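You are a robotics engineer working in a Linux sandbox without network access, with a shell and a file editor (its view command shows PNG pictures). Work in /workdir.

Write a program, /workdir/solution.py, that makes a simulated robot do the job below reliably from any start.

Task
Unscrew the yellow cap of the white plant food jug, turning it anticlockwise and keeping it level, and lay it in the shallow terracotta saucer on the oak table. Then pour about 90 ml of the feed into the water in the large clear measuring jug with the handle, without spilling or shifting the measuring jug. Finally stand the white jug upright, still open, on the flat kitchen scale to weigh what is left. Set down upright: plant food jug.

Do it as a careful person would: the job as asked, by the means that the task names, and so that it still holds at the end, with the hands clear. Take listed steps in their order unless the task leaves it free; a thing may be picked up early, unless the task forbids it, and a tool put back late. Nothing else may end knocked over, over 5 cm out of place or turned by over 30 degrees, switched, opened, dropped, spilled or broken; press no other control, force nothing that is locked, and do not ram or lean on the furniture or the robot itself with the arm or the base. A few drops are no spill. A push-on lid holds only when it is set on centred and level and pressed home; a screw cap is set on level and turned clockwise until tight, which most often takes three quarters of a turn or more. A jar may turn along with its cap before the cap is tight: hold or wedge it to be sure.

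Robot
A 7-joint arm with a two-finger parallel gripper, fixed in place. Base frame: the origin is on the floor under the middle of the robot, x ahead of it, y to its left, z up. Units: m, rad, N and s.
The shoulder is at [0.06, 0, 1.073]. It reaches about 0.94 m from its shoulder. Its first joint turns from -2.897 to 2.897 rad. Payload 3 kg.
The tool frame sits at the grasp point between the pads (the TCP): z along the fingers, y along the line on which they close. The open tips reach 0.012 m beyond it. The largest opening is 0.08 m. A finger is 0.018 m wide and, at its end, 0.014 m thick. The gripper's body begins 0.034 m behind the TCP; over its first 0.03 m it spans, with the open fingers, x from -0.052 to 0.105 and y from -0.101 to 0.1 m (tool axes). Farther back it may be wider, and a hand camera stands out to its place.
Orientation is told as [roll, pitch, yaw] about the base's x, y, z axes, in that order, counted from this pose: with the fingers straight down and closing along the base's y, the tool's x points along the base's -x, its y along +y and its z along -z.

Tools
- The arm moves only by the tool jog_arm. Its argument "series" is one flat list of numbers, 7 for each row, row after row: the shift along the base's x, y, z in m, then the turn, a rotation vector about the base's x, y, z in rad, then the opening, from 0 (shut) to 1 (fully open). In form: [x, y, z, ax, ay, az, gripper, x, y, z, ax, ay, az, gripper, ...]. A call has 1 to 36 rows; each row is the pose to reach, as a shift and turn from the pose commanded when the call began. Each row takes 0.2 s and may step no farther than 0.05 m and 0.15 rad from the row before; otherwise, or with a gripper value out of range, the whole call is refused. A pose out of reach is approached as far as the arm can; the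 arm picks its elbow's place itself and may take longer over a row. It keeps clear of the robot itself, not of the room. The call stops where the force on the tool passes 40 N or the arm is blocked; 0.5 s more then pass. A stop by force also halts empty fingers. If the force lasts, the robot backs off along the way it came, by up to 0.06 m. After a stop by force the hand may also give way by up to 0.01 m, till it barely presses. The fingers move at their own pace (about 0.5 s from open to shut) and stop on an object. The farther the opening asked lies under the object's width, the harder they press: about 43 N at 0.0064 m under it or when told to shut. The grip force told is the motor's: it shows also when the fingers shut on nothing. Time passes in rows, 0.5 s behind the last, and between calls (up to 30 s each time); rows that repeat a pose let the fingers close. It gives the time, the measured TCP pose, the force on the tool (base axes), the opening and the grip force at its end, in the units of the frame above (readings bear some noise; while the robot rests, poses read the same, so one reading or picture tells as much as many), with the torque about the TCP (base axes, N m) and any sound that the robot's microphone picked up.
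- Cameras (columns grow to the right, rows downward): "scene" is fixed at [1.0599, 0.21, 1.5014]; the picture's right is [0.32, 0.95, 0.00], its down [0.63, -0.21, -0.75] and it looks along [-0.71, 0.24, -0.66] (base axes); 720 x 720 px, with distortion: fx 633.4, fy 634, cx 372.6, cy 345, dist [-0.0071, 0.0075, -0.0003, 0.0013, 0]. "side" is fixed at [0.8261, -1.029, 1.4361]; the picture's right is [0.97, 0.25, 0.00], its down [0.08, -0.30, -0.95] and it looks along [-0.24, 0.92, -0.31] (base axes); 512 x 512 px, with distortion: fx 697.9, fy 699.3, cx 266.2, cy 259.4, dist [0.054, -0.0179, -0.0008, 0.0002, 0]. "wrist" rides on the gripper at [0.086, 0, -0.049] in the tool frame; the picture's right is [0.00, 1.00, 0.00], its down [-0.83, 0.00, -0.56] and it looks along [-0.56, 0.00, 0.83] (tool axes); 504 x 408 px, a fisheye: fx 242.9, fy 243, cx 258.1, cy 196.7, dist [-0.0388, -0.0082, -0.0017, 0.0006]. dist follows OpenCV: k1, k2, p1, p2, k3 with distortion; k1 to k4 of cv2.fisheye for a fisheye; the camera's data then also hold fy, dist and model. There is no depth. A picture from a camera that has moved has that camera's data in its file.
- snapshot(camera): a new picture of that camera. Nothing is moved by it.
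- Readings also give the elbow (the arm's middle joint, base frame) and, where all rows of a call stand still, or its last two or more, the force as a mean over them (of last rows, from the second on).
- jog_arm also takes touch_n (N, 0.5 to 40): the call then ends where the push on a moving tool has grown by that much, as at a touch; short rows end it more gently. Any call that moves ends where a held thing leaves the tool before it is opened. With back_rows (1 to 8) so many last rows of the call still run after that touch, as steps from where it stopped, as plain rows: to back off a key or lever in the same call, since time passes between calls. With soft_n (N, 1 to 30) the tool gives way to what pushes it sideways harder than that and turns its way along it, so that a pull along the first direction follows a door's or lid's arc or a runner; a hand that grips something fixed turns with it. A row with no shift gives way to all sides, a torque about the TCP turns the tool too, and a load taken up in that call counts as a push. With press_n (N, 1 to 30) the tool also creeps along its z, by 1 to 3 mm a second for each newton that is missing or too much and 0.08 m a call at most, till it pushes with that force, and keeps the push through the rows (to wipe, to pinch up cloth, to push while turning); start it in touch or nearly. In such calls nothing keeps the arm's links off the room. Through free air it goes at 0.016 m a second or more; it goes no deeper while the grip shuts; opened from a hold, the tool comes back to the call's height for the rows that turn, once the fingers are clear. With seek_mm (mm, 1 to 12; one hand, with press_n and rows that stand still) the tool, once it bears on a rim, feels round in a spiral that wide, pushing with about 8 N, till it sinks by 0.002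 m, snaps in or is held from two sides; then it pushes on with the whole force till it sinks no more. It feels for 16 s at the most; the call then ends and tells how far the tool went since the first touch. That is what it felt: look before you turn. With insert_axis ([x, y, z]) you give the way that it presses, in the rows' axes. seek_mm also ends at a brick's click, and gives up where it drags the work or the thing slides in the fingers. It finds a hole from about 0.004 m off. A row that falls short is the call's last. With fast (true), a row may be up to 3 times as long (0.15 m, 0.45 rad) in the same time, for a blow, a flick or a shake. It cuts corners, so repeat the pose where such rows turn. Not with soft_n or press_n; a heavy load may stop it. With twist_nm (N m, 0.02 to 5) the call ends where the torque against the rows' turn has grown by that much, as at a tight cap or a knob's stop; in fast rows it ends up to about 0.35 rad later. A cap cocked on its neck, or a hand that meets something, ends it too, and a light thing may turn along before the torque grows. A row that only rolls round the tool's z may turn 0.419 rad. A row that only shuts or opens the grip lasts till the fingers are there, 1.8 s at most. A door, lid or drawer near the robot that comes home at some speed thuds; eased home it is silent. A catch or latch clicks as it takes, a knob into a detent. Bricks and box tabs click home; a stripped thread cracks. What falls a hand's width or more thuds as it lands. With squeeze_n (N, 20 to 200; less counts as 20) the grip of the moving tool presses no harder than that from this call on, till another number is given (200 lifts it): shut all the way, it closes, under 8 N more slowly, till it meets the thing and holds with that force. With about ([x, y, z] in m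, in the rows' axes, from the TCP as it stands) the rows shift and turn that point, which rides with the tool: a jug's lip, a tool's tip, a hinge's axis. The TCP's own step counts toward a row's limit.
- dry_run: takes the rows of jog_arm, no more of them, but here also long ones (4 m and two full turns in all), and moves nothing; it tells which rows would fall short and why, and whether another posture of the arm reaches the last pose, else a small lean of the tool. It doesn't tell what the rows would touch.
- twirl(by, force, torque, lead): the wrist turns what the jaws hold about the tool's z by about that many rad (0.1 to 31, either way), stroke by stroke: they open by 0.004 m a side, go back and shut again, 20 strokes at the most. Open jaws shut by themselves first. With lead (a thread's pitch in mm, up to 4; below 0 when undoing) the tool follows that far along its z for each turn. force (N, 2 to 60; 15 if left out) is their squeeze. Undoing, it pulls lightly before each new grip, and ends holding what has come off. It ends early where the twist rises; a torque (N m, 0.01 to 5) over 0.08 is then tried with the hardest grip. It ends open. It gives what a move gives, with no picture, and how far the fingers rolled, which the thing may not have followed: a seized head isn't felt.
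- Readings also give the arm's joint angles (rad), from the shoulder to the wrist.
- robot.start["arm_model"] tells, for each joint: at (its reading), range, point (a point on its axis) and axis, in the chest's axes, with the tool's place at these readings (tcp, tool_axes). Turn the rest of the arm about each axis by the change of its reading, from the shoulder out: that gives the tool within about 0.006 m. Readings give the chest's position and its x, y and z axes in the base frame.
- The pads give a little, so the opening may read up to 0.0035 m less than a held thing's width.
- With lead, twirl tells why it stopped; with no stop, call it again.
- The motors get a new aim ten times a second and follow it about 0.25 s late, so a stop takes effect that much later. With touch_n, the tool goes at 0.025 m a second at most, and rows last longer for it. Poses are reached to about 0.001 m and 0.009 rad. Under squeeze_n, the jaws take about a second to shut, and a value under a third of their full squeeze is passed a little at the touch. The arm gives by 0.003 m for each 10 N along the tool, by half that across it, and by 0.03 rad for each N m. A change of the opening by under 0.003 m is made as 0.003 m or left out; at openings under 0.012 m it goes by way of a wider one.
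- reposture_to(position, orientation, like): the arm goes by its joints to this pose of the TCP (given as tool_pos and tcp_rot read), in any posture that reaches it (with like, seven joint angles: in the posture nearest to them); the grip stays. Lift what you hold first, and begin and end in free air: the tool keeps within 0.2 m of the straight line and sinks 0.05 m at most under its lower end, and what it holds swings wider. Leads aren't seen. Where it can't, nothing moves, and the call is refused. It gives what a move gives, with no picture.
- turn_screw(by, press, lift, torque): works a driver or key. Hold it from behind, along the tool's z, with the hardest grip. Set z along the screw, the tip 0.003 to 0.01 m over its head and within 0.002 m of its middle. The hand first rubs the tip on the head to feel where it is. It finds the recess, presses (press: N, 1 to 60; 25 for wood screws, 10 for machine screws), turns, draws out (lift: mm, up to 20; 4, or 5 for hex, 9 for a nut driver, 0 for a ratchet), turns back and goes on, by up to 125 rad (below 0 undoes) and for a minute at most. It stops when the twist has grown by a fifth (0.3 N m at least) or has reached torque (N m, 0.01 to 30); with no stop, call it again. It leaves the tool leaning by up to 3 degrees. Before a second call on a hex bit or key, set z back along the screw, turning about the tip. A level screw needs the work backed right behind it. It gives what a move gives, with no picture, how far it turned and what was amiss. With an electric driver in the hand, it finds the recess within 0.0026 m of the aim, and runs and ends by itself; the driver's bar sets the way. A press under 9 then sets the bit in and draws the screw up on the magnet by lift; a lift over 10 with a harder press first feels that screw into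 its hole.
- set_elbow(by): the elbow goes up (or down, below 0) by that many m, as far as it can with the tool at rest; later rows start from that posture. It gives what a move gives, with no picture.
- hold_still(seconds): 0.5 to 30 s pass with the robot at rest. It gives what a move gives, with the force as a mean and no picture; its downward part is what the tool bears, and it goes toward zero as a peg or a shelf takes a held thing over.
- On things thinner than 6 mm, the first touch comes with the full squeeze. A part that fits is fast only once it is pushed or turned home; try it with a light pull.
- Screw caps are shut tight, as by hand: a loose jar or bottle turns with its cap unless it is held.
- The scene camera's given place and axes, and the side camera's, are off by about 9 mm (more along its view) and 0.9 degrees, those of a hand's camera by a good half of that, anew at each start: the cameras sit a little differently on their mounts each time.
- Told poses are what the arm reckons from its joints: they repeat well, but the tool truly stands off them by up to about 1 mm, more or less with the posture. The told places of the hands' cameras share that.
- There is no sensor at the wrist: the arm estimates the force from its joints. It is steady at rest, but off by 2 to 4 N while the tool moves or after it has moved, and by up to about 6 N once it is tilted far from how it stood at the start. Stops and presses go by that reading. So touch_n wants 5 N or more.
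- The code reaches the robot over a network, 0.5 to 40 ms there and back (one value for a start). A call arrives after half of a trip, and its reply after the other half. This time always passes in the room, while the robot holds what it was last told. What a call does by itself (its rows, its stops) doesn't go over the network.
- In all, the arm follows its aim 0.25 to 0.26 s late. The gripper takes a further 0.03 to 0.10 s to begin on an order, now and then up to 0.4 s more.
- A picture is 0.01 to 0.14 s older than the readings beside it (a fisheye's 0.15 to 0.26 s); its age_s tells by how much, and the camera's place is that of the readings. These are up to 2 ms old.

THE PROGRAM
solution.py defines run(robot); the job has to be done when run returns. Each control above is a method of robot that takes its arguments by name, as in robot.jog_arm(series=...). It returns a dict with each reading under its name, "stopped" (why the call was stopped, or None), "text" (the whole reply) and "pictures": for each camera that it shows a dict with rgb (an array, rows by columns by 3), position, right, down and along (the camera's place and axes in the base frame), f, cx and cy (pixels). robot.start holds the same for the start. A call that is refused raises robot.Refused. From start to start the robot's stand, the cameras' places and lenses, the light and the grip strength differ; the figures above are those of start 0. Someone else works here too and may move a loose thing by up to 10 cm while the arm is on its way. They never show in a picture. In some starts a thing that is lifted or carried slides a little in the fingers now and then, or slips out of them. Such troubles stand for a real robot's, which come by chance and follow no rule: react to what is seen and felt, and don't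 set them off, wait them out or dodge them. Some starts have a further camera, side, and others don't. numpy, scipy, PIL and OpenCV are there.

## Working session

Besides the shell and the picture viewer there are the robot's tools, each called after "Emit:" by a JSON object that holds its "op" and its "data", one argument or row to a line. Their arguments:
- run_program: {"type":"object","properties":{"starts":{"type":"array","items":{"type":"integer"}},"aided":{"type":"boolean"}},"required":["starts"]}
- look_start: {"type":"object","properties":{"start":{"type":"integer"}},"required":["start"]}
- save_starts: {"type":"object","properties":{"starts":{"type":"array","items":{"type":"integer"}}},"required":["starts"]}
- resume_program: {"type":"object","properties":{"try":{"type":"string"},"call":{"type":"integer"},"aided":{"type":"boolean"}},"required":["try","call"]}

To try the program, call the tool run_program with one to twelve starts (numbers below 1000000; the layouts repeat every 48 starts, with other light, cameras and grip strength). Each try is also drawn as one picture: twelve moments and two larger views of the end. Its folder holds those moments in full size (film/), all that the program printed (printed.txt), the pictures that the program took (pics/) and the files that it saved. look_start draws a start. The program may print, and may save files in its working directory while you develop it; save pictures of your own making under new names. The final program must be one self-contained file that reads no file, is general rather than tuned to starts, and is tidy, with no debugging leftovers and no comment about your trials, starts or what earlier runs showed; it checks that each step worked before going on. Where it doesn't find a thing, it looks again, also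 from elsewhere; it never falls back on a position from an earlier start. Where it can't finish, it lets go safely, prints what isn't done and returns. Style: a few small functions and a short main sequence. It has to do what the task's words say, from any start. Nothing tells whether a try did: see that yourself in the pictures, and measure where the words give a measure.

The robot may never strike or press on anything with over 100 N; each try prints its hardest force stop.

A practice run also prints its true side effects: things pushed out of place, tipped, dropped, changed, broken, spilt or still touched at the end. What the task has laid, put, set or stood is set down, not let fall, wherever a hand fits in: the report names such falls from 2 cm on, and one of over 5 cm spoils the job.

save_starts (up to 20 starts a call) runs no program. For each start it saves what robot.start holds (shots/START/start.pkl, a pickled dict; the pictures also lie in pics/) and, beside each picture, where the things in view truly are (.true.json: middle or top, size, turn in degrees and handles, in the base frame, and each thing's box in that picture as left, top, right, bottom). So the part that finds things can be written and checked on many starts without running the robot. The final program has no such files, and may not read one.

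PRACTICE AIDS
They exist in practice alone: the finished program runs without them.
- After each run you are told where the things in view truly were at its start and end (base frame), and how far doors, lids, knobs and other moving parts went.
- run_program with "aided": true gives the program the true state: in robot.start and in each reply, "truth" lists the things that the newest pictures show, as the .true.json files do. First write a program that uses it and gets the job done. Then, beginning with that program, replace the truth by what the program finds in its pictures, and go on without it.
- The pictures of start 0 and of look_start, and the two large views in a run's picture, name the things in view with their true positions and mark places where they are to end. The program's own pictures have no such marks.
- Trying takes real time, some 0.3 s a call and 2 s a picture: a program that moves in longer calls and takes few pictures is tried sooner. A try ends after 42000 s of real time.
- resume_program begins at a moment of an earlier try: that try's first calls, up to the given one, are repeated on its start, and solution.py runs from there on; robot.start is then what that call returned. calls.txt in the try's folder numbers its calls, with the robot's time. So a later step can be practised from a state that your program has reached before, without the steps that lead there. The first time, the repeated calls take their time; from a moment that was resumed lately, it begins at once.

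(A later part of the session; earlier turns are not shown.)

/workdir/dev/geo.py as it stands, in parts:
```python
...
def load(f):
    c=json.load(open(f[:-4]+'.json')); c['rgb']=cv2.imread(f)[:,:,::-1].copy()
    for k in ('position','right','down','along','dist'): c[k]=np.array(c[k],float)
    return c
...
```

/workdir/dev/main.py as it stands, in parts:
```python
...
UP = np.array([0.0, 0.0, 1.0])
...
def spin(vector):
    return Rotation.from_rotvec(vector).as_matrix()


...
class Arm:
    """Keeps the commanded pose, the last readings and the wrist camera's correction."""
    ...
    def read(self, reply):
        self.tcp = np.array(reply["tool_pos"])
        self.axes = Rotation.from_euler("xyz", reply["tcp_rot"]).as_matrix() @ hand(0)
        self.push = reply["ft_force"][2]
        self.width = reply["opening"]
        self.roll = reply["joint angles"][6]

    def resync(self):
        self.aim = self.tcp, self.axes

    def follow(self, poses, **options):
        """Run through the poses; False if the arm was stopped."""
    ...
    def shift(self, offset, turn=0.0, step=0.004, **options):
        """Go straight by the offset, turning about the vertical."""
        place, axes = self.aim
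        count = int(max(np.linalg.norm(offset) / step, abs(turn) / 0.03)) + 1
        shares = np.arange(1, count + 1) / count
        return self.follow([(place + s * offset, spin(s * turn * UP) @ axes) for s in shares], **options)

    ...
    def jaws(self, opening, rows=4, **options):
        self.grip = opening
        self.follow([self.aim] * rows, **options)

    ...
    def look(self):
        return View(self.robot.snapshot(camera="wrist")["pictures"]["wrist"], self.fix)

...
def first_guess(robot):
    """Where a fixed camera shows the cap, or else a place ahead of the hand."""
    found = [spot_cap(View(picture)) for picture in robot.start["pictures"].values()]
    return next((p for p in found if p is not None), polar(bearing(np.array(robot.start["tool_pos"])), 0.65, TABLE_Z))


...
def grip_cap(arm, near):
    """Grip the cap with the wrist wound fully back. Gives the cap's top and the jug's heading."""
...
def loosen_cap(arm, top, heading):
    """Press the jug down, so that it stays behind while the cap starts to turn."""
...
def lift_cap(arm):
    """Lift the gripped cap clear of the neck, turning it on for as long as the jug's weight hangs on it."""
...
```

```bash
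cd /workdir; sed -n 420,846p solution.py
```

```text
        tuck = np.array([0, max(ends[:, 1].mean() - 0.57, 0) if abs(turn[2]) > 2 else 0, 0])
        if not self.follow([(polar(*(ends[0] + s * (ends[1] - ends[0]) - np.sin(s * np.pi) * tuck)),
                             spin(s * turn) @ spin(s * lean) @ now) for s in shares ** 2 * (3 - 2 * shares)]):
            return False
        self.resync()
        return np.linalg.norm(self.tcp - goal) < 0.02

    def go(self, goal, axes=None, speed=0.045):
        if not self.travel(goal, axes, speed):
            raise Failed("the arm did not get to %s" % np.round(goal, 2))

    def jaws(self, opening, rows=4, **options):
        self.grip = opening
        self.follow([self.aim] * rows, **options)

    def lower(self, force, depth):
        """Sink step by step until something bears this much more of the load; False if nothing does."""
        self.shift(-0.002 * UP)
        free = self.push
        for _ in range(int(depth / 0.002)):
            if not self.shift(-0.002 * UP) or self.push - free > force:
                return True
        return False

    def look(self):
        return View(self.robot.snapshot(camera="wrist")["pictures"]["wrist"], self.fix)

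    def overview(self):
        return View(self.robot.snapshot(camera="scene")["pictures"]["scene"])

    def look_at(self, point, side, pitch, distance):
        axes = hand(bearing(point) + side, pitch)
        self.go(point - axes @ (LENS + distance * SIGHT), axes)
        return self.look()

    def look_down(self, point):
        return self.look_at(polar(bearing(point), np.clip(reach(point), 0.55, 0.8), TABLE_Z), 2.7, 0.55, 0.45)


def locate(arm, spot, near, name):
    """Look for a thing from above, near a place and then to both sides, until two pictures agree."""
    for aside in (0.0, 0.4, -0.4, 0.8, -0.8):
        first = spot(arm.look_down(polar(bearing(near) + aside, 0.7 if aside else reach(near), TABLE_Z)))
        second = None if first is None else spot(arm.look_down(first))
        if lies_at(second, first, 0.04):
            return second
    raise Failed("the %s was not found" % name)


# ---------------------------------------------------------------- the cap

def first_guess(robot):
    """Where a fixed camera shows the cap, or else a place ahead of the hand."""
    found = [spot_cap(View(picture)) for picture in robot.start["pictures"].values()]
    return next((p for p in found if p is not None), polar(bearing(np.array(robot.start["tool_pos"])), 0.65, TABLE_Z))


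def survey_jug(arm, near):
    """The cap's top and the jug's heading, from views all round that also calibrate the wrist camera."""
    for _ in range(3):
        near = locate(arm, spot_cap, near, "capped jug")
        sides = ((2.7, 0.5, 0.26), (2.7, 0.0, 0.18), (1.3, 0.0, 0.24), (0.0, -0.4, 0.21), (-1.0, 0.0, 0.26))
        pictures = [arm.look_at(near, *side).picture for side in sides]
        top, arm.fix = fit_cap(pictures, near, arm.fix)
        if top is not None:
            return top, JugOutline([View(p, arm.fix) for p in pictures]).heading(top - CAP_TOP * UP)
    raise Failed("the cap does not show upright and at rest")


def grip_cap(arm, near):
    """Grip the cap with the wrist wound fully back. Gives the cap's top and the jug's heading."""
    for _ in range(4):
        top, heading = survey_jug(arm, near)
        arm.go(top + 0.06 * UP, hand(bearing(top) - 2.4))
        seen = fit_cap([arm.look().picture], top, arm.fix)[0]
        if seen is not None and np.linalg.norm(seen - top) < 0.012:
            arm.shift(top + 0.03 * UP - arm.tcp, step=0.01)
            if arm.shift((top[2] - CAP_GRIP - arm.tcp[2]) * UP, touch_n=12):
                arm.jaws(0.0, squeeze_n=200)
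                if arm.width > 0.042:
                    return top, heading
            arm.jaws(1.0)
            arm.shift(0.07 * UP, step=0.01)
        near = top
    raise Failed("the cap could not be gripped")


def loosen_cap(arm, top, heading):
    """Press the jug down, so that it stays behind while the cap starts to turn."""
    for extra in (0.0015, 0.002, 0.0025):
        start = arm.aim[1]
        arm.jaws(0.0, rows=12, press_n=30)
        arm.resync()
        arm.shift(-extra * UP)
        arm.shift(0 * UP, turn=0.9)
        arm.jaws(0.0, rows=12, press_n=1)
        arm.resync()
        turn = Rotation.from_matrix(arm.axes @ start.T).as_rotvec()[2]
        followed = JugOutline([arm.look()]).heading(top - CAP_TOP * UP, heading + np.arange(-0.1, 1.0, 0.03)) - heading
        if turn - followed > 0.3:
            return
        arm.shift(0 * UP, turn=-turn)
    raise Failed("the cap would not loosen")


def unscrew_cap(arm, near):
    """Spin the cap out of its thread, rising with it. Gives the place of the jug's foot."""
    top, heading = grip_cap(arm, near)
    loosen_cap(arm, top, heading)
    arm.shift(0.0015 * UP)
    place, axes = arm.aim
    arm.follow([(place + s * 0.0023 * UP, spin(s * 4.8 * UP) @ axes) for s in np.arange(1, 37) / 36])
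    return top - CAP_TOP * UP


def lift_cap(arm):
    """Lift the gripped cap clear of the neck, turning it on for as long as the jug's weight hangs on it."""
    for _ in range(4):
        resting = arm.push
        arm.shift(0.008 * UP)
        if arm.push > resting - 9:
            return arm.shift(0.022 * UP)
        arm.shift(-0.008 * UP)
        arm.read(arm.robot.twirl(by=-8, lead=-3, force=20))
        arm.resync()
        arm.jaws(0.0, rows=6, squeeze_n=25)
    raise Failed("the cap would not come off")


def leaning_hand(point):
    """Fingers that lean outward as much as it takes to reach the point at the table's height."""
    return hand(bearing(point) + np.pi, np.interp(reach(point), [0.7, 0.85], [0.0, 0.61]))


def wipe_off_cap(arm, side, effort):
    """Hold a cap that clings to one pad against the ground, and draw that pad along it and away."""
    away, along = side * arm.axes[:, 1], at(arm.axes[:, 0], 0)
    arm.shift(-0.002 * effort * UP)
    for way in (1, -2, 1) if effort > 1 else ():
        arm.shift(0.012 * way * along, step=0.003)
    arm.shift(0.013 * away, step=0.002)
    arm.shift((0.02 + 0.002 * effort) * UP)
    arm.shift(-0.013 * away)


def release_cap(arm):
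    """Set the held cap down, and see that it stays behind when the fingers rise."""
    held = cap_outline(arm.look(), arm.tcp + CAP_GRIP * UP)
    side = 0
    for effort in (0, 1, 2, 3, 0, 1, 2, 3):
        arm.lower(5, arm.tcp[2] - TABLE_Z)
        if effort:
            wipe_off_cap(arm, side, effort)
        else:
            arm.jaws(0.0, squeeze_n=25)
            arm.jaws(0.85)
            arm.shift(0.02 * UP)
        now = cap_outline(arm.look(), arm.tcp + CAP_GRIP * UP)
        if held is None or now is None or now[4] < held[4] - 10:
            return
        side = np.sign(now[0] - now[8] - held[0] + held[8])
    raise Failed("the cap clings to a finger")


def put_cap_aside(arm, jug, place):
    """Take the cap off the neck and rest it for a while, to free the hand. Should it slip back, take it again."""
    for _ in range(4):
        lift_cap(arm)
        if arm.width > 0.042 and arm.travel(at(place, arm.tcp[2]), leaning_hand(place), speed=0.035):
            arm.travel(place + 0.025 * UP, speed=0.035)
        if arm.width > 0.042:
            release_cap(arm)
        arm.jaws(1.0, rows=2)
        arm.go(at(arm.tcp, TABLE_Z + 0.3))
        if not lies_at(spot_cap(arm.look_down(jug)), jug, 0.04):
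            return
        grip_cap(arm, jug)
    raise Failed("the cap keeps slipping back onto the jug")


def pick_up_cap(arm, near):
    """Take the loose cap from near a place, or from the table if it lies elsewhere."""
    arm.grip = 1.0
    cap = locate(arm, spot_loose_cap, near, "loose cap")
    cap = at(cap, 0.016 + (near[2] if lies_at(cap, near, 0.06) else TABLE_Z))
    arm.go(at(cap, TABLE_Z + 0.26), leaning_hand(cap))
    arm.go(cap + 0.035 * UP)
    arm.shift(-0.035 * UP, touch_n=8)
    arm.jaws(0.0, rows=6, squeeze_n=25)
    arm.shift(0.07 * UP, step=0.01)


def lay_cap_in_saucer(arm, cap, saucer):
    """Carry the cap over, set it down and see that it lies in the saucer."""
    for _ in range(4):
        pick_up_cap(arm, cap)
        arm.travel(polar(bearing(saucer), 0.68, TABLE_Z + 0.2), hand(bearing(saucer) + np.pi, 0.5), speed=0.035)
        seen = spot_saucer(arm.look())
        saucer = locate(arm, spot_saucer, saucer, "saucer") if seen is None else seen
        target = polar(bearing(saucer), min(reach(saucer) - 0.02, 0.875), TABLE_Z + 0.06)
        if arm.width > 0.015 and arm.travel(target + 0.04 * UP, leaning_hand(target), speed=0.03):
            arm.shift(-0.04 * UP, step=0.01)
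            release_cap(arm)
        arm.go(polar(bearing(saucer), reach(arm.tcp) - 0.04, TABLE_Z + 0.16))
        view = arm.look_down(saucer)
        laid, seen = spot_loose_cap(view), spot_saucer(view)
        saucer = saucer if seen is None else seen
        if lies_at(laid, saucer, 0.05):
            return
        cap = cap if laid is None else at(laid, TABLE_Z)
    raise Failed("the cap did not stay in the saucer")


# ---------------------------------------------------------------- the open jug

def survey_open_jug(arm, near):
    """The pose of the open jug, which stands near a place and at its height."""
    mouth = locate(arm, spot_mouth, near, "open jug")
    foot = at(mouth, near[2])
    sides = ((1.2, 0.0, 0.24), (-0.2, -0.3, 0.22), (-1.6, 0.45, 0.22))
    outline = JugOutline([arm.look_at(foot + 0.18 * UP, *side) for side in sides])
    heading = outline.heading(foot)
    return outline.refine(lambda x: (foot + at(x, 0), spin((heading + x[2]) * UP)), [0.003, 0.003, 0.04])


def still_stands(arm, foot, axes):
    """Whether the jug's outline shows where it was surveyed."""
    outline = JugOutline([arm.look()])
    seen = outline.refine(lambda x: (foot + at(x, 0), axes), [0.004, 0.004])[0]
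    return np.linalg.norm(seen - foot) < 0.008 and outline.score(seen, axes) > 60


def hook_pose(foot, axes, nod):
    """The tool's pose that holds the jug from behind in this pose."""
    return foot + axes @ HOOK, axes @ hand(np.pi, np.pi / 2 + nod)


def easy_axes(place, tilt=0.0):
    """The jug's axes that suit the arm at a place."""
    return spin((bearing(place) + 0.9) * UP) @ spin([0, tilt, 0])


def withdraw(arm):
    """Open the jaws, draw them back off the handle and rise above the jug."""
    back = -at(arm.axes[:, 2], 0)
    for _ in range(4):
        arm.jaws(0.55, rows=2)
        if arm.width > 0.04:
            arm.shift(0.03 * back, step=0.006)
            resting = arm.push
            arm.shift(0.008 * UP)
            if arm.push > resting - 9:
                arm.shift(0.02 * back + 0.08 * UP, step=0.025)
                return arm.go(arm.tcp + 0.09 * UP, spin(np.cross(back, UP)) @ arm.axes)
            arm.shift(-0.01 * UP)
            arm.jaws(HOOK_GAP / 0.08)
            arm.shift(-0.03 * back, step=0.006)
    raise Failed("a finger sticks in the jug's handle")


def lift_jug(arm, near):
    """Hook the fingers round the handle's bar and lift."""
    for depth, drop in ((0.001, 0.001), (0.002, 0.003), (0.004, 0.0045), (0.002, -0.001)):
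        foot, axes = survey_open_jug(arm, near)
        (grip, grip_axes), ahead = hook_pose(foot - drop * UP, axes, SLACK), axes[:, 0]
        arm.grip = 0.55
        arm.go(grip - 0.075 * ahead + 0.16 * UP, spin(0.5 * axes[:, 1]) @ grip_axes)
        if still_stands(arm, foot, axes):
            arm.go(grip - 0.045 * ahead + 0.06 * UP, grip_axes)
            arm.go(grip - 0.03 * ahead, speed=0.025)
            arm.shift(grip + depth * ahead - arm.tcp)
            resting = arm.push
            arm.jaws(HOOK_GAP / 0.08, rows=6, squeeze_n=200)
            if arm.width < HOOK_GAP + 0.003:
                arm.shift((0.026 + drop) * UP, step=0.003)
                if arm.width < HOOK_GAP + 0.004 and arm.push < resting - 10:
                    arm.jug_origin = foot
                    arm.shift(0.03 * UP, step=0.006)
                    return
                arm.shift(-(0.026 + drop) * UP, step=0.003)
            withdraw(arm)
        near = foot
    raise Failed("the handle could not be gripped")


def stand_jug(arm, place):
    """Carry the jug upright over the things on the table, lower it until its weight is borne, and let go."""
    axes = easy_axes(place)
    arm.go(*hook_pose(at(place, TABLE_Z + 0.08), axes, SAG), speed=0.028)
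    arm.go(*hook_pose(place + 0.007 * UP, axes, SAG), speed=0.025)
    if not arm.lower(13, 0.035):
        raise Failed("nothing took the jug's weight")
    arm.jug_origin = None
    grip, grip_axes = arm.aim
    arm.follow([(grip, spin(s * (SAG - SLACK) * axes[:, 1]) @ grip_axes) for s in np.arange(1, 6) / 5])
    withdraw(arm)


def park_jug(arm, foot, saucer):
    """Stand the jug on bare table, out of the arm's way to the saucer."""
    for aside in (0.65, 0.8, 0.5):
        place = spot_parking(arm.look_down(polar(bearing(saucer) - aside, 0.7, TABLE_Z)), saucer)
        if place is not None:
            lift_jug(arm, foot)
            stand_jug(arm, place)
            return place
    raise Failed("there is no room to stand the jug aside")


def stand_on_scale(arm, pan):
    """Stand the jug on the pan, and do it again if the jug or the scale then shows elsewhere."""
    for _ in range(2):
        stand_jug(arm, pan)
        view = arm.look_at(pan, -2.2, 0.7, 0.42)
        stood, seen = pan, spot_scale(view)
        pan = pan if seen is None or lies_at(seen, pan, 0.045) else seen
        if lies_at(spot_mouth(view), pan, 0.04):
            return
        lift_jug(arm, stood if lies_at(stood, pan, 0.08) else at(stood, TABLE_Z))
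    raise Failed("the jug does not show upright on the scale")


# ---------------------------------------------------------------- pouring

def pouring_pose(beaker, degrees):
    """The pose with the hand tipped so far, the jug's lip over the measuring jug and its toe just above the rim.

    The jug hangs ahead of the hand at first, rocks through its play at 34 degrees, and then lies against the palm.
    """
    tilt = np.radians(np.interp(degrees, [-11, 23, 36, 90], [0, 34, 34, 88]))
    axes, ahead = easy_axes(beaker, tilt), easy_axes(beaker)[:, 0]
    lead = min(np.interp(degrees, [46, 54], [0.032, 0.022]), (axes @ (LIP - TOE)) @ ahead / 2)
    foot = at(beaker + lead * ahead - axes @ LIP, RIM_Z + 0.018 - (axes @ TOE)[2])
    return hook_pose(foot, axes, tilt - np.radians(degrees))


def ramp(start, end, step):
    return np.linspace(start, end, int(np.ceil(abs(end - start) / step)) + 1)[1:]


def tilt_jug(arm, beaker, *course):
    """Take the hand through these runs of tilts, one for each row."""
    if not arm.follow([pouring_pose(beaker, degrees) for degrees in np.concatenate(course)]):
        raise Failed("the arm was stopped while tilting the jug")


def dose(arm, beaker, added):
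    """Pour in short goes, each a little steeper, until the level in the measuring jug has risen by the dose."""
    degrees = DOSE_TILT
    while degrees < 88:
        tilt_jug(arm, beaker, ramp(BRIMMING, degrees, 5), [degrees] * 12, ramp(degrees, BRIMMING, 5), [BRIMMING] * 6)
        amount = added(arm.overview())
        print("Feed in the measuring jug:", "not readable." if amount is None else "%.0f ml so far." % amount)
        if amount is None or amount + DRIPS > DOSE - 15:
            return
        degrees += min((DOSE - amount - DRIPS) / 6, 7)
    raise Failed("the jug gives too little feed")


def drip_off(arm, beaker, degrees, sways):
    """Sway the jug gently, so that what has run down its outside drips into the measuring jug."""
    place, axes = pouring_pose(beaker, degrees)
    phases = np.arange(1, 9 * sways + 1) * 2 * np.pi / 9
    arm.follow([(place + 0.004 * np.sin(a) * axes[:, 1] + 0.003 * (1 - np.cos(a)) * UP, axes) for a in phases])


def pour(arm, surveyed, before):
    """Pour the dose into the measuring jug, which the picture `before` shows at the surveyed place."""
    arm.go(at(arm.tcp, pouring_pose(surveyed, UPRIGHT)[0][2]), speed=0.025)
    arm.go(*pouring_pose(surveyed, UPRIGHT), speed=0.025)
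    tilt_jug(arm, surveyed, ramp(UPRIGHT, 14, 3.2))
    beaker = surveyed + drift(before, arm.overview(), surveyed, 0.07)
    arm.go(*pouring_pose(beaker, 14), speed=0.015)
    arm.rows_per_call = 9
    tilt_jug(arm, beaker, ramp(14, BRIMMING, 3.2))
    dose(arm, beaker, lambda now: amount_added(before, now.moved_by(surveyed - beaker), surveyed))
    tilt_jug(arm, beaker, ramp(BRIMMING, DRIPPING, 5.4))
    drip_off(arm, beaker, DRIPPING, 7)
    tilt_jug(arm, beaker, ramp(DRIPPING, UPRIGHT, 4))
    drip_off(arm, beaker, UPRIGHT, 9)
    aside = polar(bearing(beaker) - 0.3, reach(beaker), RIM_Z + 0.018)
    arm.go(*hook_pose(aside, easy_axes(aside), SAG), speed=0.03)


# ---------------------------------------------------------------- the job

def let_go(arm):
    """Put down what the hand holds, and rise clear."""
    if arm.jug_origin is not None:
        for place in (arm.tcp, arm.jug_origin):
            arm.go(*hook_pose(at(place, RIM_Z + 0.06), easy_axes(place), SAG), speed=0.025)
        return stand_jug(arm, arm.jug_origin)
    if arm.grip == 0 and arm.width > 0.015:
        arm.lower(5, arm.tcp[2] - TABLE_Z)
    arm.jaws(1.0)
    arm.shift(0.1 * UP, touch_n=6)


def run(robot):
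    arm = Arm(robot)
    undone = ["unscrew the cap", "lay the cap in the saucer", "pour the feed", "stand the jug on the scale"]
    try:
        jug = first_guess(robot)
        pan = locate(arm, spot_scale, polar(bearing(jug) - 0.35, 0.7, TABLE_Z), "scale")
        cap = pan + 0.02 * unit(bearing(pan) + np.pi / 2)
        jug = unscrew_cap(arm, jug)
        put_cap_aside(arm, jug, cap)
        undone.pop(0)

        saucer = locate(arm, spot_saucer, jug, "saucer")
        jug = park_jug(arm, jug, saucer)
        lay_cap_in_saucer(arm, cap, saucer)
        undone.pop(0)

        pan = locate(arm, spot_scale, pan, "scale")
        beaker = locate(arm, spot_beaker, polar(bearing(saucer) + 0.3, 0.7, TABLE_Z), "measuring jug")
        before = arm.overview()
        lift_jug(arm, jug)
        pour(arm, beaker, before)
        undone.pop(0)

        stand_on_scale(arm, pan + drift(before, arm.overview(), pan, 0.12))
        print("Done.")
    except (Failed, robot.Refused) as trouble:
        print("Not done: %s (%s)." % (", ".join(undone), trouble))
        with suppress(Failed, robot.Refused):
            let_go(arm)
```

```bash
cd /workdir; d=runs/043_start76; ls $d $d/pics $d/film; cat $d/printed.txt; cut -c1-260 $d/calls.txt | sed -n 15,70p
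```

```text
runs/043_start76:
calls.txt
film
film.png
pics
printed.txt
solution.py

runs/043_start76/film:
00_0s.png
01_25s.png
02_51s.png
03_75s.png
04_103s.png
05_130s.png
06_164s.png
07_195s.png
08_247s.png
09_290s.png
10_348s.png
11_380s.png

runs/043_start76/pics:
000_scene.json
000_scene.png
000_side.json
000_side.png
000_wrist.json
000_wrist.png
004_wrist.json
004_wrist.png
006_wrist.json
006_wrist.png
009_wrist.json
009_wrist.png
011_wrist.json
011_wrist.png
013_wrist.json
013_wrist.png
015_wrist.json
015_wrist.png
018_wrist.json
018_wrist.png
020_wrist.json
020_wrist.png
023_wrist.json
023_wrist.png
026_wrist.json
026_wrist.png
036_wrist.json
036_wrist.png
043_wrist.json
043_wrist.png
051_wrist.json
051_wrist.png
060_wrist.json
060_wrist.png
068_wrist.json
068_wrist.png
074_wrist.json
074_wrist.png
076_wrist.json
076_wrist.png
078_wrist.json
078_wrist.png
081_wrist.json
081_wrist.png
083_wrist.json
083_wrist.png
085_wrist.json
085_wrist.png
088_wrist.json
088_wrist.png
090_wrist.json
090_wrist.png
093_wrist.json
093_wrist.png
095_wrist.json
095_wrist.png
122_wrist.json
122_wrist.png
124_wrist.json
124_wrist.png
133_wrist.json
133_wrist.png
136_wrist.json
136_wrist.png
157_wrist.json
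157_wrist.png
161_wrist.json
161_wrist.png
163_wrist.json
163_wrist.png
165_wrist.json
165_wrist.png
167_wrist.json
167_wrist.png
169_wrist.json
169_wrist.png
170_scene.json
170_scene.png
172_wrist.json
172_wrist.png
174_wrist.json
174_wrist.png
177_wrist.json
177_wrist.png
179_wrist.json
179_wrist.png
181_wrist.json
181_wrist.png
184_wrist.json
184_wrist.png
196_scene.json
196_scene.png
202_scene.json
202_scene.png
225_scene.json
225_scene.png
243_wrist.json
243_wrist.png
Feed in the measuring jug: 81 ml so far.
Done.
15 24.6 s snapshot
16 29.3 s jog_arm
17 29.3 s snapshot
18 33.4 s jog_arm
19 33.4 s snapshot
20 38.5 s jog_arm
21 38.5 s snapshot
22 39.7 s jog_arm
23 42.2 s jog_arm
24 43.7 s jog_arm
25 46.6 s jog_arm
26 47.3 s jog_arm
27 48.5 s jog_arm
28 51.4 s jog_arm
29 51.4 s snapshot
30 52.3 s jog_arm
31 55.2 s jog_arm
32 55.9 s jog_arm
33 58.9 s jog_arm
34 61.9 s jog_arm
35 61.9 s snapshot
36 64.6 s jog_arm
37 67.5 s jog_arm
38 68.2 s jog_arm
39 74.9 s jog_arm
40 77.8 s jog_arm
41 77.8 s snapshot
42 78.5 s jog_arm
43 86.3 s jog_arm
44 87.4 s jog_arm
45 89.1 s jog_arm
46 92.4 s jog_arm
47 95.3 s jog_arm
48 95.3 s snapshot
49 96.0 s jog_arm
50 96.7 s jog_arm
51 97.4 s jog_arm
52 98.7 s jog_arm
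53 100.8 s jog_arm
54 102.5 s jog_arm
55 102.5 s snapshot
56 103.4 s jog_arm
57 106.3 s jog_arm
58 109.2 s jog_arm
59 109.2 s snapshot
60 110.5 s jog_arm
61 110.5 s snapshot
62 113.4 s jog_arm
63 113.4 s snapshot
64 118.3 s jog_arm
65 118.3 s snapshot
66 122.7 s jog_arm
67 122.7 s snapshot
68 124.0 s jog_arm
69 124.0 s snapshot
70 129.6 s jog_arm
```

```bash
cd /workdir; for d in runs/043_start*; do echo "$d: $(tr '\n' ' ' < $d/printed.txt) calls=$(wc -l < $d/calls.txt)  $(sed -n 26,30p $d/calls.txt | awk '{printf "%s ", $2}')"; done; python3 -c "
from PIL import Image
d='runs/043_start76/pics/'
ims=[Image.open(d+n+'_wrist.png') for n in ('026','036','043','051')]
o=Image.new('RGB',(1008,816))
for i,m in enumerate(ims): o.paste(m,(i%2*504,i//2*408))
o.save('dev/s76_loosen.png')
"; ls dev | head -80; ls shots | wc -l; grep -rl "1829" runs/*/printed.txt shots 2>/dev/null | head -40
```

```text
runs/043_start65: Feed in the measuring jug: not readable. Done.  calls=202  47.8 54.5 57.4 57.5 58.2 
runs/043_start66: Feed in the measuring jug: 77 ml so far. Done.  calls=201  46.8 53.5 56.5 56.5 57.3 
runs/043_start67: Feed in the measuring jug: 77 ml so far. Done.  calls=205  46.4 53.1 56.0 56.1 56.8 
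runs/043_start68: Feed in the measuring jug: 77 ml so far. Done.  calls=208  46.8 53.6 56.5 56.5 57.2 
runs/043_start69: Feed in the measuring jug: 85 ml so far. Done.  calls=201  46.1 52.8 55.7 55.7 56.5 
runs/043_start70: Feed in the measuring jug: 92 ml so far. Done.  calls=202  47.9 54.6 57.5 57.6 58.3 
runs/043_start71: Feed in the measuring jug: 85 ml so far. Done.  calls=200  47.3 54.0 56.9 57.0 57.7 
runs/043_start72: Feed in the measuring jug: 81 ml so far. Done.  calls=202  46.3 53.0 56.0 56.0 56.8 
runs/043_start73: Feed in the measuring jug: 77 ml so far. Done.  calls=202  46.3 53.1 56.0 56.0 56.7 
runs/043_start74: Feed in the measuring jug: not readable. Done.  calls=201  47.5 54.2 57.1 57.1 57.9 
runs/043_start75: Feed in the measuring jug: 81 ml so far. Done.  calls=202  47.2 53.9 56.9 56.9 57.6 
runs/043_start76: Feed in the measuring jug: 81 ml so far. Done.  calls=210  47.3 48.5 51.4 51.4 52.3 
cav.py
crop.py
data.py
disp.py
dry.py
e1.py
e10.py
e11.py
e12.py
e13.py
e14.py
e15.py
e16.py
e17.py
e18.py
e19.py
e2.py
e20.py
e21.py
e22.py
e23.py
e24.py
e25.py
e26.py
e27.py
e28.py
e29.py
e3.py
e4.py
e5.py
e6.py
e7.py
e8.py
e9.py
exp.py
fd.py
fix.pkl
geo.py
lg.py
lib.py
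lj.py
lp.py
lv.py
main.py
main_old.py
main_v2.py
mk.py
mont.py
plan.py
pm.py
pv.py
pv2.py
s76_loosen.png
sv.py
t1.py
t2.py
t3.py
t4.py
t5.py
t6.py
t_cap.py
t_hang.py
t_level.py
t_level2.py
t_loose.py
t_scale.py
tab.py
vis.py
wrap.py
60
```

View /workdir/dev/s76_loosen.png

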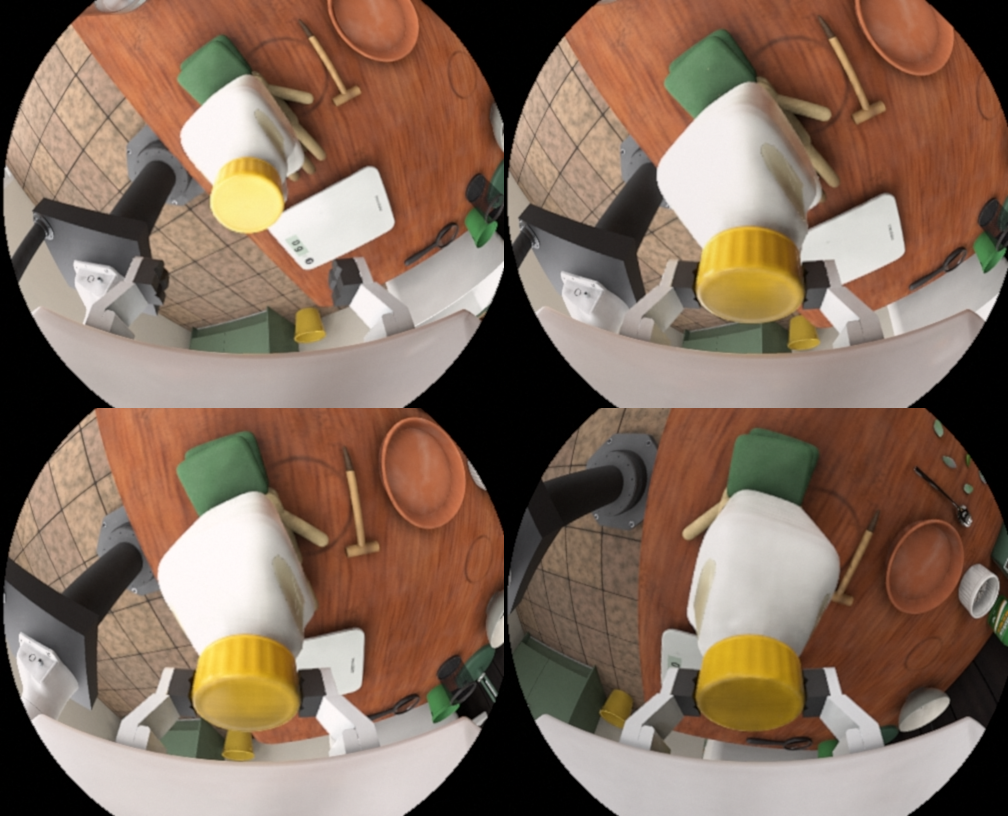

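```bash
cd /workdir; cp solution.py dev/final_v043.py; cat dev/wrap.py | head -60; echo ----; cat dev/mk.py | head -40; echo ----; ls runs | sed 's/_.*//' | uniq -c | tr '\n' ' '; grep -h -i "stop" runs/04[0-2]*/printed.txt | cut -c1-200 | head -40
```

```text
# ---- development wrapper
import pickle, sys, time, inspect, traceback
np.set_printoptions(precision=4, suppress=True, linewidth=200)
class Abort(BaseException): pass
class Spy:
    def __init__(s, robot):
        s.robot, s.start, s.Refused, s.log, s.truth, s.t0, s.n = robot, robot.start, robot.Refused, [], {}, time.time(), 0
        s.last = {k: v for k, v in robot.start.items() if k != 'pictures'}; s.fix = None
    def __getattr__(s, name):
        def call(**kw):
            if time.time() - s.t0 > LIMIT: print('WATCHDOG'); raise Abort
            where = [f for f in inspect.stack(0)[1:] if f.filename.endswith('solution.py')]
            t = time.time(); r = getattr(s.robot, name)(**kw); s.n += 1
            for x in r.get('truth') or []: s.truth[x['name']] = x
            if 'tool_pos' in r: s.last = {k: v for k, v in r.items() if k not in ('pictures', 'truth')}
            arm = next((f.frame.f_locals['self'] for f in where if type(f.frame.f_locals.get('self')).__name__ == 'Arm'), None)
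            s.log.append(dict(n=s.n, call=name, stack=[f.function for f in where][::-1], real=time.time() - t, r=s.last, truth=dict(s.truth),
                              pic=(r.get('pictures') or {}).get(kw.get('camera')), cam=kw.get('camera'), fix=None if arm is None else arm.fix.copy(),
                              beaker=next((h for f in where if (h := f.frame.f_locals.get('beaker')) is not None), None)))
            if name != 'snapshot' and r.get('stopped') and name != 'twirl': print(s.n, 'stop in', s.log[-1]['stack'][2:], r['stopped'][:60])
            if time.time() - t > 20:
                open('slow.txt', 'a').write('%d %s t=%s real=%.0f\n' % (s.n, name, s.last['t'], time.time() - t)); pickle.dump(s.log, open('log.pkl', 'wb'))
            j = s.truth.get('plant food jug')
            if j and j['tilt'] > 16 and 'pour' not in s.log[-1]['stack']: print('JUG TILTED', s.log[-1]['stack']); raise Abort
            return r
        return call
LIMIT = 14000
_run = run
def run(robot):
    spy = Spy(robot)
    try: _run(spy)
    except Abort: pass
    finally: pickle.dump(spy.log, open('log.pkl', 'wb'))
----
import pickle,sys,numpy as np
def build(plans,exp='exp'):
    P=[(np.round(pickle.load(open(f'shots/{n}/start.pkl','rb'))['pictures']['scene']['position'],4).tolist(),p) for n,p in plans.items()]
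    d=min(np.linalg.norm(np.subtract(a[0],b[0])) for a in P for b in P if a is not b); print('min dist',d)
    open('solution.py','w').write(open('dev/main.py').read()+open(f'dev/{exp}.py').read()+'PLANS = '+repr(P)+'\n'+open('dev/wrap.py').read())
    print(list(plans))
----
      1 004       1 005       1 006       4 007       1 008       2 009       1 010       1 011       1 012       1 013       1 014       1 015       1 016       1 017       1 018       1 019      12 020      12 021       1 022       6 023       6 024       1 025       1 026       8 027       2 028       1 029       6 030       9 031       8 032       6 033       6 034       6 035       6 036       8 037       6 038      12 039      12 040      12 041      12 042      12 043 33 stop in ['run', 'unscrew_cap', 'shift', 'follow'] stopped in row 6: the held thing left the tool; the commande
98 stop in ['run', 'lay_cap_in_saucer', 'pick_up_cap', 'shift', 'follow'] stopped in row 7: the held thing left the tool; the commande
110 stop in ['run', 'lay_cap_in_saucer', 'pick_up_cap', 'shift', 'follow'] stopped in row 7: the force on the tool changed by as much a
```

```bash
cd /workdir; cat > dev/t_press.py <<'EOF'
import pickle, glob, numpy as np
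for f in sorted(glob.glob('runs/0[34]*/log.pkl')):
    try: L = pickle.load(open(f,'rb'))
    except Exception as e: print(f, e); continue
    rows = [x for x in L if 'loosen_cap' in x['stack'] and x['call']=='jog_arm']
    if not rows: continue
    print(f[5:-8], ' | '.join('%s %5.1f%s' % (np.round(x['r']['ft_force'][:2],0), x['r']['ft_force'][2], '!' if x['r'].get('stopped') else '') for x in rows[:4]), len(rows))
EOF
timeout 550 python3 dev/t_press.py
```

```text
032_start0 [-5. -1.]  31.9 | [-4. -2.]  33.1 | [-1. -1.]  33.7 | [4. 2.]   1.1 4
032_start1 [-5. -3.]  29.1 | [-4. -3.]  33.1 | [ 0. -3.]  30.3 | [4. 0.]   0.4 4
032_start137 [-4. -1.]  30.0 | [-5. -1.]  32.7 | [-3. -4.]  31.3 | [1. 0.]   0.8 4
032_start2 [-4. -2.]  31.1 | [-4. -2.]  33.7 | [ 1. -4.]  29.9 | [ 3. -1.]   0.4 4
032_start3 [-4. -2.]  29.5 | [-5. -2.]  33.6 | [-0. -1.]  32.1 | [3. 2.]   0.9 4
032_start4 [-1. -1.]  29.9 | [-1. -1.]  32.0 | [-1. -2.]  33.7 | [ 2. -0.]   0.8 4
032_start5 [ 0. -3.]  30.5 | [ 0. -3.]  32.3 | [ 2. -4.]  33.2 | [ 5. -0.]   1.1 4
037_start0 [-6. -5.]  29.7 | [-4. -4.]  32.2 | [-1. -3.]  31.1 | [ 4. -0.]   1.0 4
037_start1 [-4. -2.]  27.6 | [-5. -2.]  32.9 | [ 1. -2.]  30.0 | [4. 0.]   0.4 4
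037_start10 [-5. -1.]  29.0 | [-1.  0.]  27.4 | [-0. -1.]  29.7 | [2. 1.]   0.8 4
037_start137 [-4. -0.]  31.5 | [-2.  0.]  32.8 | [-1. -2.]  32.1 | [2. 1.]   1.3 4
037_start2 [-4. -3.]  28.4 | [-4. -3.]  32.6 | [4. 0.]  29.5 | [3. 1.]   0.9 4
037_start3 [-4. -2.]  29.0 | [-4. -2.]  32.9 | [-1. -0.]  31.3 | [3. 1.]   0.3 4
037_start5 [-0. -2.]  30.3 | [-1. -2.]  32.6 | [ 0. -6.]  35.1 | [ 7. -1.]   2.2 4
037_start5023 [-3. -2.]  29.7 | [-4. -2.]  32.2 | [-2.  1.]  31.5 | [2. 2.]   0.9 4
038_start12 [-7. -0.]  30.4 | [-6. -0.]  32.6 | [-0. -1.]  31.0 | [4. 1.]   1.9 4
038_start13 [-3. -1.]  28.8 | [-4. -0.]  35.5 | [-0. -1.]  31.6 | [2. 2.]   0.4 4
038_start14 [-5. -4.]  31.2 | [-4. -4.]  32.6 | [-1. -3.]  29.2 | [2. 0.]   1.4 4
038_start15 [-5. -2.]  31.1 | [-3. -0.]  32.6 | [ 4. -1.]  30.1 | [3. 3.]   1.4 4
038_start17 [-3. -2.]  30.0 | [-3. -2.]  32.5 | [-1. -2.]  32.7 | [4. 1.]   1.2 4
038_start18 [-5. -1.]  29.3 | [-5. -2.]  31.3 | [-1.  2.]  32.1 | [2. 2.]   1.5 4
039_start19 [-6. -1.]  29.1 | [-6. -1.]  32.9 | [1. 3.]  29.4 | [3. 3.]   0.8 4
039_start20 [-1. -1.]  30.0 | [-1. -2.]  32.5 | [2. 0.]  30.0 | [4. 0.]   1.0 4
039_start21 [-4. -2.]  28.7 | [-4. -2.]  32.5 | [-0. -2.]  32.0 | [4. 1.]   1.0 4
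039_start22 [-7. -2.]  32.0 | [-7. -1.]  35.4 | [-0.  1.]  29.4 | [4. 1.]   1.7 4
039_start23 [-4. -1.]  29.1 | [-3. -1.]  29.9 | [ 0. -1.]  28.6 | [3. 2.]   1.0 4
039_start24 [-5. -1.]  28.5 | [-5. -1.]  32.3 | [-1. -1.]  29.2 | [2. 0.]   1.3 4
039_start25 [-5. -2.]  29.5 | [-6. -2.]  32.0 | [2. 0.]  28.5 | [4. 2.]   0.3 4
039_start26 [-3. -2.]  29.7 | [-2. -2.]  33.6 | [-0. -3.]  30.4 | [3. 1.]   0.4 4
039_start27 [-5. -3.]  29.4 | [-5. -3.]  33.1 | [ 0. -3.]  31.5 | [ 2. -1.]   2.3 4
039_start28 [-4.  0.]  28.7 | [-3.  0.]  27.0 | [ 2. -0.]  30.5 | [3. 1.]   1.5 4
039_start30 [-2. -3.]  29.7 | [-4. -4.]  32.2 | [ 1. -2.]  30.0 | [3. 0.]   1.7 4
039_start31 [-3. -3.]  30.5 | [-2. -1.]  31.3 | [-1. -2.]  29.7 | [3. 0.]   0.4 4
040_start32 [-4. -1.]  30.6 | [-4. -1.]  32.3 | [-2. -2.]  30.1 | [2. 2.]   0.3 4
040_start33 [-3. -2.]  30.5 | [-3. -2.]  30.0 | [-0. -3.]  32.3 | [ 3. -0.]   1.3 4
040_start34 [-3. -4.]  29.6 | [-5. -2.]  29.9 | [ 2. -4.]  30.6 | [4. 1.]   2.1 4
040_start35 [-7. -1.]  31.6 | [-6. -1.]  32.0 | [-2.  0.]  30.3 | [2. 2.]   0.7 4
040_start36 [-5. -3.]  29.7 | [-4. -4.]  31.8 | [-0. -2.]  32.7 | [3. 1.]   0.4 4
040_start37 [-4. -2.]  30.0 | [-2. -2.]  31.7 | [-2. -0.]  30.4 | [1. 3.]   0.9 4
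040_start38 [-3.  1.]  27.0 | [-4. -2.]  31.2 | [0. 1.]  29.5 | [2. 4.]   1.9 4
040_start39 [-3. -2.]  30.1 | [-3. -1.]  32.0 | [ 2. -1.]  31.1 | [4. 1.]   1.3 4
040_start40 [-5. -2.]  36.6 | [-2. -0.]  29.0 | [4. 3.]  29.8 | [4. 3.]   0.5 4
040_start41 [-6. -3.]  34.7 | [-5. -2.]  30.0 | [ 1. -1.]  30.2 | [3. 2.]   1.1 4
040_start42 [-3. -2.]  26.5 | [-5. -3.]  36.2 | [ 1. -2.]  31.9 | [ 3. -0.]   0.5 4
040_start43 [-6. -0.]  28.7 | [-7. -1.]  32.7 | [-2. -3.]  33.2 | [2. 1.]   1.0 4
041_start38 [-5. -0.]  28.3 | [-5. -0.]  30.4 | [2. 1.]  26.2 | [2. 2.]   1.4 4
041_start44 [-6. -3.]  33.0 | [-2. -1.]  26.5 | [ 2. -1.]  29.2 | [3. 1.]   1.0 4
041_start45 [-0. -3.]  29.5 | [-4. -3.]  34.4 | [ 2. -2.]  31.1 | [4. 1.]   2.0 4
041_start46 [-3. -1.]  29.6 | [-4. -0.]  32.3 | [-2. -3.]  32.4 | [2. 2.]   0.8 4
041_start47 [-4. -3.]  29.8 | [-5. -3.]  31.9 | [ 2. -2.]  30.3 | [4. 0.]   1.3 4
041_start48 [-5. -2.]  30.2 | [-6. -2.]  32.2 | [ 0. -1.]  30.0 | [3. 2.]   0.3 4
041_start49 [-4. -1.]  28.8 | [-4. -2.]  33.0 | [-1. -0.]  28.0 | [4. 3.]   0.6 4
041_start51 [-4.  0.]  30.5 | [-4. -0.]  32.5 | [-2. -2.]  31.8 | [3. 1.]   1.5 4
041_start52 [-2. -2.]  29.7 | [-4. -4.]  37.5 | [-2. -5.]  33.9 | [3. 0.]   2.0 4
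041_start53 [-4. -1.]  29.6 | [-4. -1.]  32.0 | [-2. -3.]  34.9 | [3. 0.]   1.9 4
041_start54 [-5. -4.]  30.4 | [-5. -4.]  32.1 | [-0. -3.]  31.3 | [4. 0.]  -0.1 4
041_start55 [-5. -2.]  30.2 | [-5. -2.]  32.6 | [ 2. -2.]  29.4 | [4. 1.]   1.4 4
042_start45 [-4. -4.]  32.1 | [-3. -3.]  30.6 | [ 2. -5.]  31.4 | [ 4. -0.]   0.8 4
042_start47 [-5. -4.]  30.7 | [-6. -4.]  33.1 | [-1. -3.]  33.5 | [ 4. -1.]   1.4 4
042_start50 [-4. -2.]  29.6 | [-5. -2.]  36.4 | [ 1. -2.]  32.5 | [4. 1.]   1.2 4
042_start56 [-3. -3.]  30.6 | [-3. -3.]  31.6 | [ 2. -3.]  33.2 | [4. 1.]   0.8 4
042_start57 [-6. -3.]  28.6 | [-6. -3.]  32.9 | [ 2. -0.]  28.1 | [3. 2.]   1.5 4
042_start58 [-5. -4.]  30.5 | [-5. -3.]  29.4 | [-1. -5.]  31.7 | [ 3. -3.]   3.3 4
042_start59 [-4. -4.]  29.5 | [-4. -3.]  31.2 | [ 1. -3.]  27.7 | [ 4. -2.]   0.9 4
042_start60 [-6. -3.]  31.1 | [-6. -3.]  32.7 | [-2. -2.]  30.0 | [ 0. -1.]   1.3 4
042_start61 [-5. -3.]  29.4 | [-7. -4.]  34.7 | [-0. -3.]  31.9 | [3. 1.]   0.9 4
042_start62 [-1. -2.]  26.2 | [-5. -2.]  34.2 | [ 1. -3.]  34.6 | [4. 2.]   1.3 4
042_start63 [-7. -3.]  29.5 | [-8. -3.]  32.9 | [ 1. -4.]  33.7 | [ 2. -0.]   1.0 4
042_start64 [-4. -1.]  28.7 | [-4. -2.]  33.5 | [-0. -2.]  32.1 | [3. 1.]   1.4 4
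```

```bash
cd /workdir; cat > dev/exp76.py <<'EOF'

def run(robot):
    arm = Arm(robot); arm.grip = 0.0
    class Log:
        def __getattr__(s, name):
            def call(**kw):
                r = getattr(robot, name)(**kw)
                if name != 'snapshot': print(name, {k: v for k, v in kw.items() if k != 'series'}, '\n   ', r['text'][:700].replace('\n', ' | '))
                return r
            return call
    arm.robot = Log()
    print(robot.start['text'][:600])
    arm.jaws(0.0, rows=12, press_n=30)
    arm.resync()
    arm.shift(-0.0015 * UP)
    arm.shift(0 * UP, turn=0.9)
    arm.jaws(0.0, rows=12, press_n=1)
EOF
cat dev/main.py dev/exp76.py > solution.py
```

```text
(no output)
```

Emit:
{"op": "resume_program", "data": {
  "try": "043_start76",
  "call": 24
}}

```text
start 76: the program ran to its end; ended at 57 s after 4 calls; force stops 0; side effects: plant food/cap is still touched; picture: runs/044_start76/film.png
truly, at the start (base frame, m): plant food jug middle [0.354, 0.495, 0.845], turned -45.0 degrees; measuring jug middle [0.129, 0.708, 0.792], turned 85.0 degrees; kitchen scale pan top [0.557, 0.345, 0.738], turned -45.0 degrees; lid middle [0.354, 0.496, 0.931], turned -45.0 degrees
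truly, at the end (base frame, m): plant food jug middle [0.356, 0.494, 0.845], turned -33.0 degrees; measuring jug middle [0.129, 0.708, 0.792], turned 85.0 degrees; kitchen scale pan top [0.557, 0.345, 0.738], turned -45.0 degrees; lid middle [0.356, 0.495, 0.932], turned 5.0 degrees; right work glove middle [0.371, 0.511, 0.744], turned -38.0 degrees; left work glove middle [0.337, 0.484, 0.728], turned -45.0 degrees; wooden dibber middle [0.436, 0.602, 0.726], turned -45.0 degrees; plant saucer middle [0.488, 0.7, 0.734], turned -45.0 degrees; kitchen scale middle [0.544, 0.332, 0.729], turned -45.0 degrees; teaspoon middle [0.403, 0.771, 0.727], turned 40.0 degrees; kitchen scale tare button middle [0.523, 0.233, 0.739], slid to -0.0 (shut 0.0, open 0.002); leaf cutting middle [0.354, 0.798, 0.723], turned 52.0 degrees; leaf cutting middle [0.303, 0.798, 0.723], turned -28.0 degrees; leaf cutting middle [0.402, 0.828, 0.723], turned -98.0 degrees; leaf cutting middle [0.355, 0.849, 0.723], turned 152.0 degrees; leaf cutting middle [0.389, 0.883, 0.723], turned 12.0 degrees
truly, parts that move: kitchen scale tare button slides from 0 (shut) to 2 (open) mm: -0 at the start, -0 to -0 on the way, -0 at the end
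t: 43.7
tool_pos: [0.3538, 0.4959, 0.9368]
tcp_rot: [0.003, 0.005, -1.368]
ft_force: [-0.1, -0.5, -2.3]
mean force: [-0.66, -0.55, -1.94]
wrist_torque: [-0.05, 0.13, 0.2]
opening: 0.0468
grasp_force: 47.7
joint angles: [2.121, 0.578, -1.159, 2.072, 0.675, 0.93, 1.955]
elbow: [0.02, 0.21, 1.3202]
joints allow a turn about the tool's z of: [0.349, -5.934]
chest position: [-0.0, -0.0, 1.0731]
chest axes: [[1.0, 0.0, 0.0], [0.0, 1.0, 0.0], [0.0, 0.0, 1.0]]
jog_arm {'press_n': 30} 
    t: 46.6 | tool_pos: [0.3541, 0.4971, 0.9369] | tcp_rot: [0.005, 0.005, -1.367] | ft_force: [-3.4, -2.6, 31.4] | mean force: [-4.16, -2.76, 26.91] | wrist_torque: [-0.41, 0.28, 0.27] | opening: 0.0468 | grasp_force: 48.3 | joint angles: [2.112, 0.579, -1.15, 2.065, 0.674, 0.929, 1.955] | elbow: [0.0209, 0.2111, 1.3192] | joints allow a turn about the tool's z of: [0.349, -5.934] | chest position: [-0.0006, -0.0006, 1.0729] | chest axes: [[1.0, 0.0, 0.0005], [0.0, 1.0, 0.0006], [-0.0005, -0.0006, 1.0]]
jog_arm {} 
    t: 47.3 | tool_pos: [0.3543, 0.4973, 0.937] | tcp_rot: [0.005, 0.005, -1.367] | ft_force: [-4.0, -2.8, 33.8] | wrist_torque: [-0.39, 0.26, 0.28] | opening: 0.0468 | grasp_force: 47.9 | joint angles: [2.11, 0.581, -1.15, 2.065, 0.674, 0.929, 1.955] | elbow: [0.0209, 0.212, 1.319] | joints allow a turn about the tool's z of: [0.349, -5.934] | chest position: [-0.0007, -0.0006, 1.0729] | chest axes: [[1.0, 0.0, 0.0006], [0.0, 1.0, 0.0006], [-0.0006, -0.0006, 1.0]]
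jog_arm {} 
    t: 54.0 | tool_pos: [0.3567, 0.4965, 0.9375] | tcp_rot: [-0.005, 0.009, -0.473] | ft_force: [-1.4, -3.8, 36.8] | wrist_torque: [-0.54, 0.55, -0.06] | opening: 0.0468 | grasp_force: 47.5 | joint angles: [1.97, 0.464, -0.991, 2.066, 0.517, 0.883, 1.155] | elbow: [0.053, 0.1939, 1.3349] | joints allow a turn about the tool's z of: [1.222, -5.061] | chest position: [-0.0006, -0.0007, 1.0729] | chest axes: [[1.0, 0.0, 0.0005], [0.0, 1.0, 0.0007], [-0.0005, -0.0007, 1.0]]
jog_arm {'press_n': 1} 
    t: 56.9 | tool_pos: [0.3557, 0.4955, 0.9376] | tcp_rot: [0.0, 0.005, -0.47] | ft_force: [4.8, -0.3, 0.7] | mean force: [4.54, -0.33, 3.43] | wrist_torque: [-0.05, 0.42, 0.02] | opening: 0.0464 | grasp_force: 47.6 | joint angles: [1.979, 0.452, -0.995, 2.08, 0.506, 0.869, 1.159] | elbow: [0.0528, 0.1911, 1.3378] | joints allow a turn about the tool's z of: [1.222, -5.061] | chest position: [0.0001, 0.0001, 1.073] | chest axes: [[1.0, 0.0, -0.0001], [0.0, 1.0, 0.0], [0.0001, 0.0, 1.0]]
```

```bash
cd /workdir; python3 - <<'EOF'
s = open('dev/main.py').read()
old = '''    """Press the jug down, so that it stays behind while the cap starts to turn."""
    for extra in (0.0015, 0.002, 0.0025):
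        start = arm.aim[1]
        arm.jaws(0.0, rows=12, press_n=30)
        arm.resync()
        arm.shift(-extra * UP)
        arm.shift(0 * UP, turn=0.9)
        arm.jaws(0.0, rows=12, press_n=1)
'''
new = '''    """Press the jug down, so that it stays behind while the cap starts to turn.

    The next go presses harder if the jug turned along, and less hard if the force stopped the arm.
    """
    extra = 0.0015
    for _ in range(6):
        start = arm.aim[1]
        arm.jaws(0.0, rows=12, press_n=30)
        arm.resync()
        turned = arm.shift(-extra * UP) and arm.shift(0 * UP, turn=0.9)
        extra += 0.0005 if turned else -0.001
        arm.jaws(0.0, rows=12, press_n=1)
'''
assert s.count(old) == 1
s = s.replace(old, new)
open('dev/main.py', 'w').write(s)
test = s.replace('    extra = 0.0015\n', '    extra = 0.0045\n') + '''

def run(robot):
    class Log:
        start, Refused = robot.start, robot.Refused
        def __getattr__(s, name):
            def call(**kw):
                r = getattr(robot, name)(**kw)
                if name != 'snapshot' and s.on: print(r['t'], name, {k: v for k, v in kw.items() if k != 'series'}, r['tool_pos'], r['tcp_rot'], r['ft_force'], (r['stopped'] or '')[:110])
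                return r
            return call
        on = False
    log = Log()
    arm = Arm(log)
    top, heading = grip_cap(arm, first_guess(robot))
    log.on = True
    loosen_cap(arm, top, heading)
    arm.shift(0.0015 * UP)
    place, axes = arm.aim
    arm.follow([(place + s * 0.0023 * UP, spin(s * 4.8 * UP) @ axes) for s in np.arange(1, 37) / 36])
    lift_cap(arm)
    arm.look()
'''
open('solution.py', 'w').write(test)
EOF
python3 -c "
import json,glob
f=sorted(glob.glob('shots/*/pics/*scene.true.json'))[0]
d=json.load(open(f)); d=d if isinstance(d,list) else d.get('things',d)
for x in d:
    if 'jug' in x['name']: print(x)
"
```

```text
{'name': 'plant food jug', 'centre': [0.46, 0.531, 0.845], 'size': [0.119, 0.083, 0.187], 'yaw': -45.0, 'tilt': 0, 'foot_top_z': [0.751, 0.939], 'handles': [[0.491, 0.5, 0.859]], 'box': [412, 334, 489, 447]}
{'name': 'measuring jug', 'centre': [0.235, 0.743, 0.792], 'size': [0.173, 0.12, 0.145], 'yaw': 85.0, 'tilt': 0, 'foot_top_z': [0.72, 0.865], 'handles': [[0.242, 0.823, 0.8]], 'box': [466, 241, 556, 338]}
```

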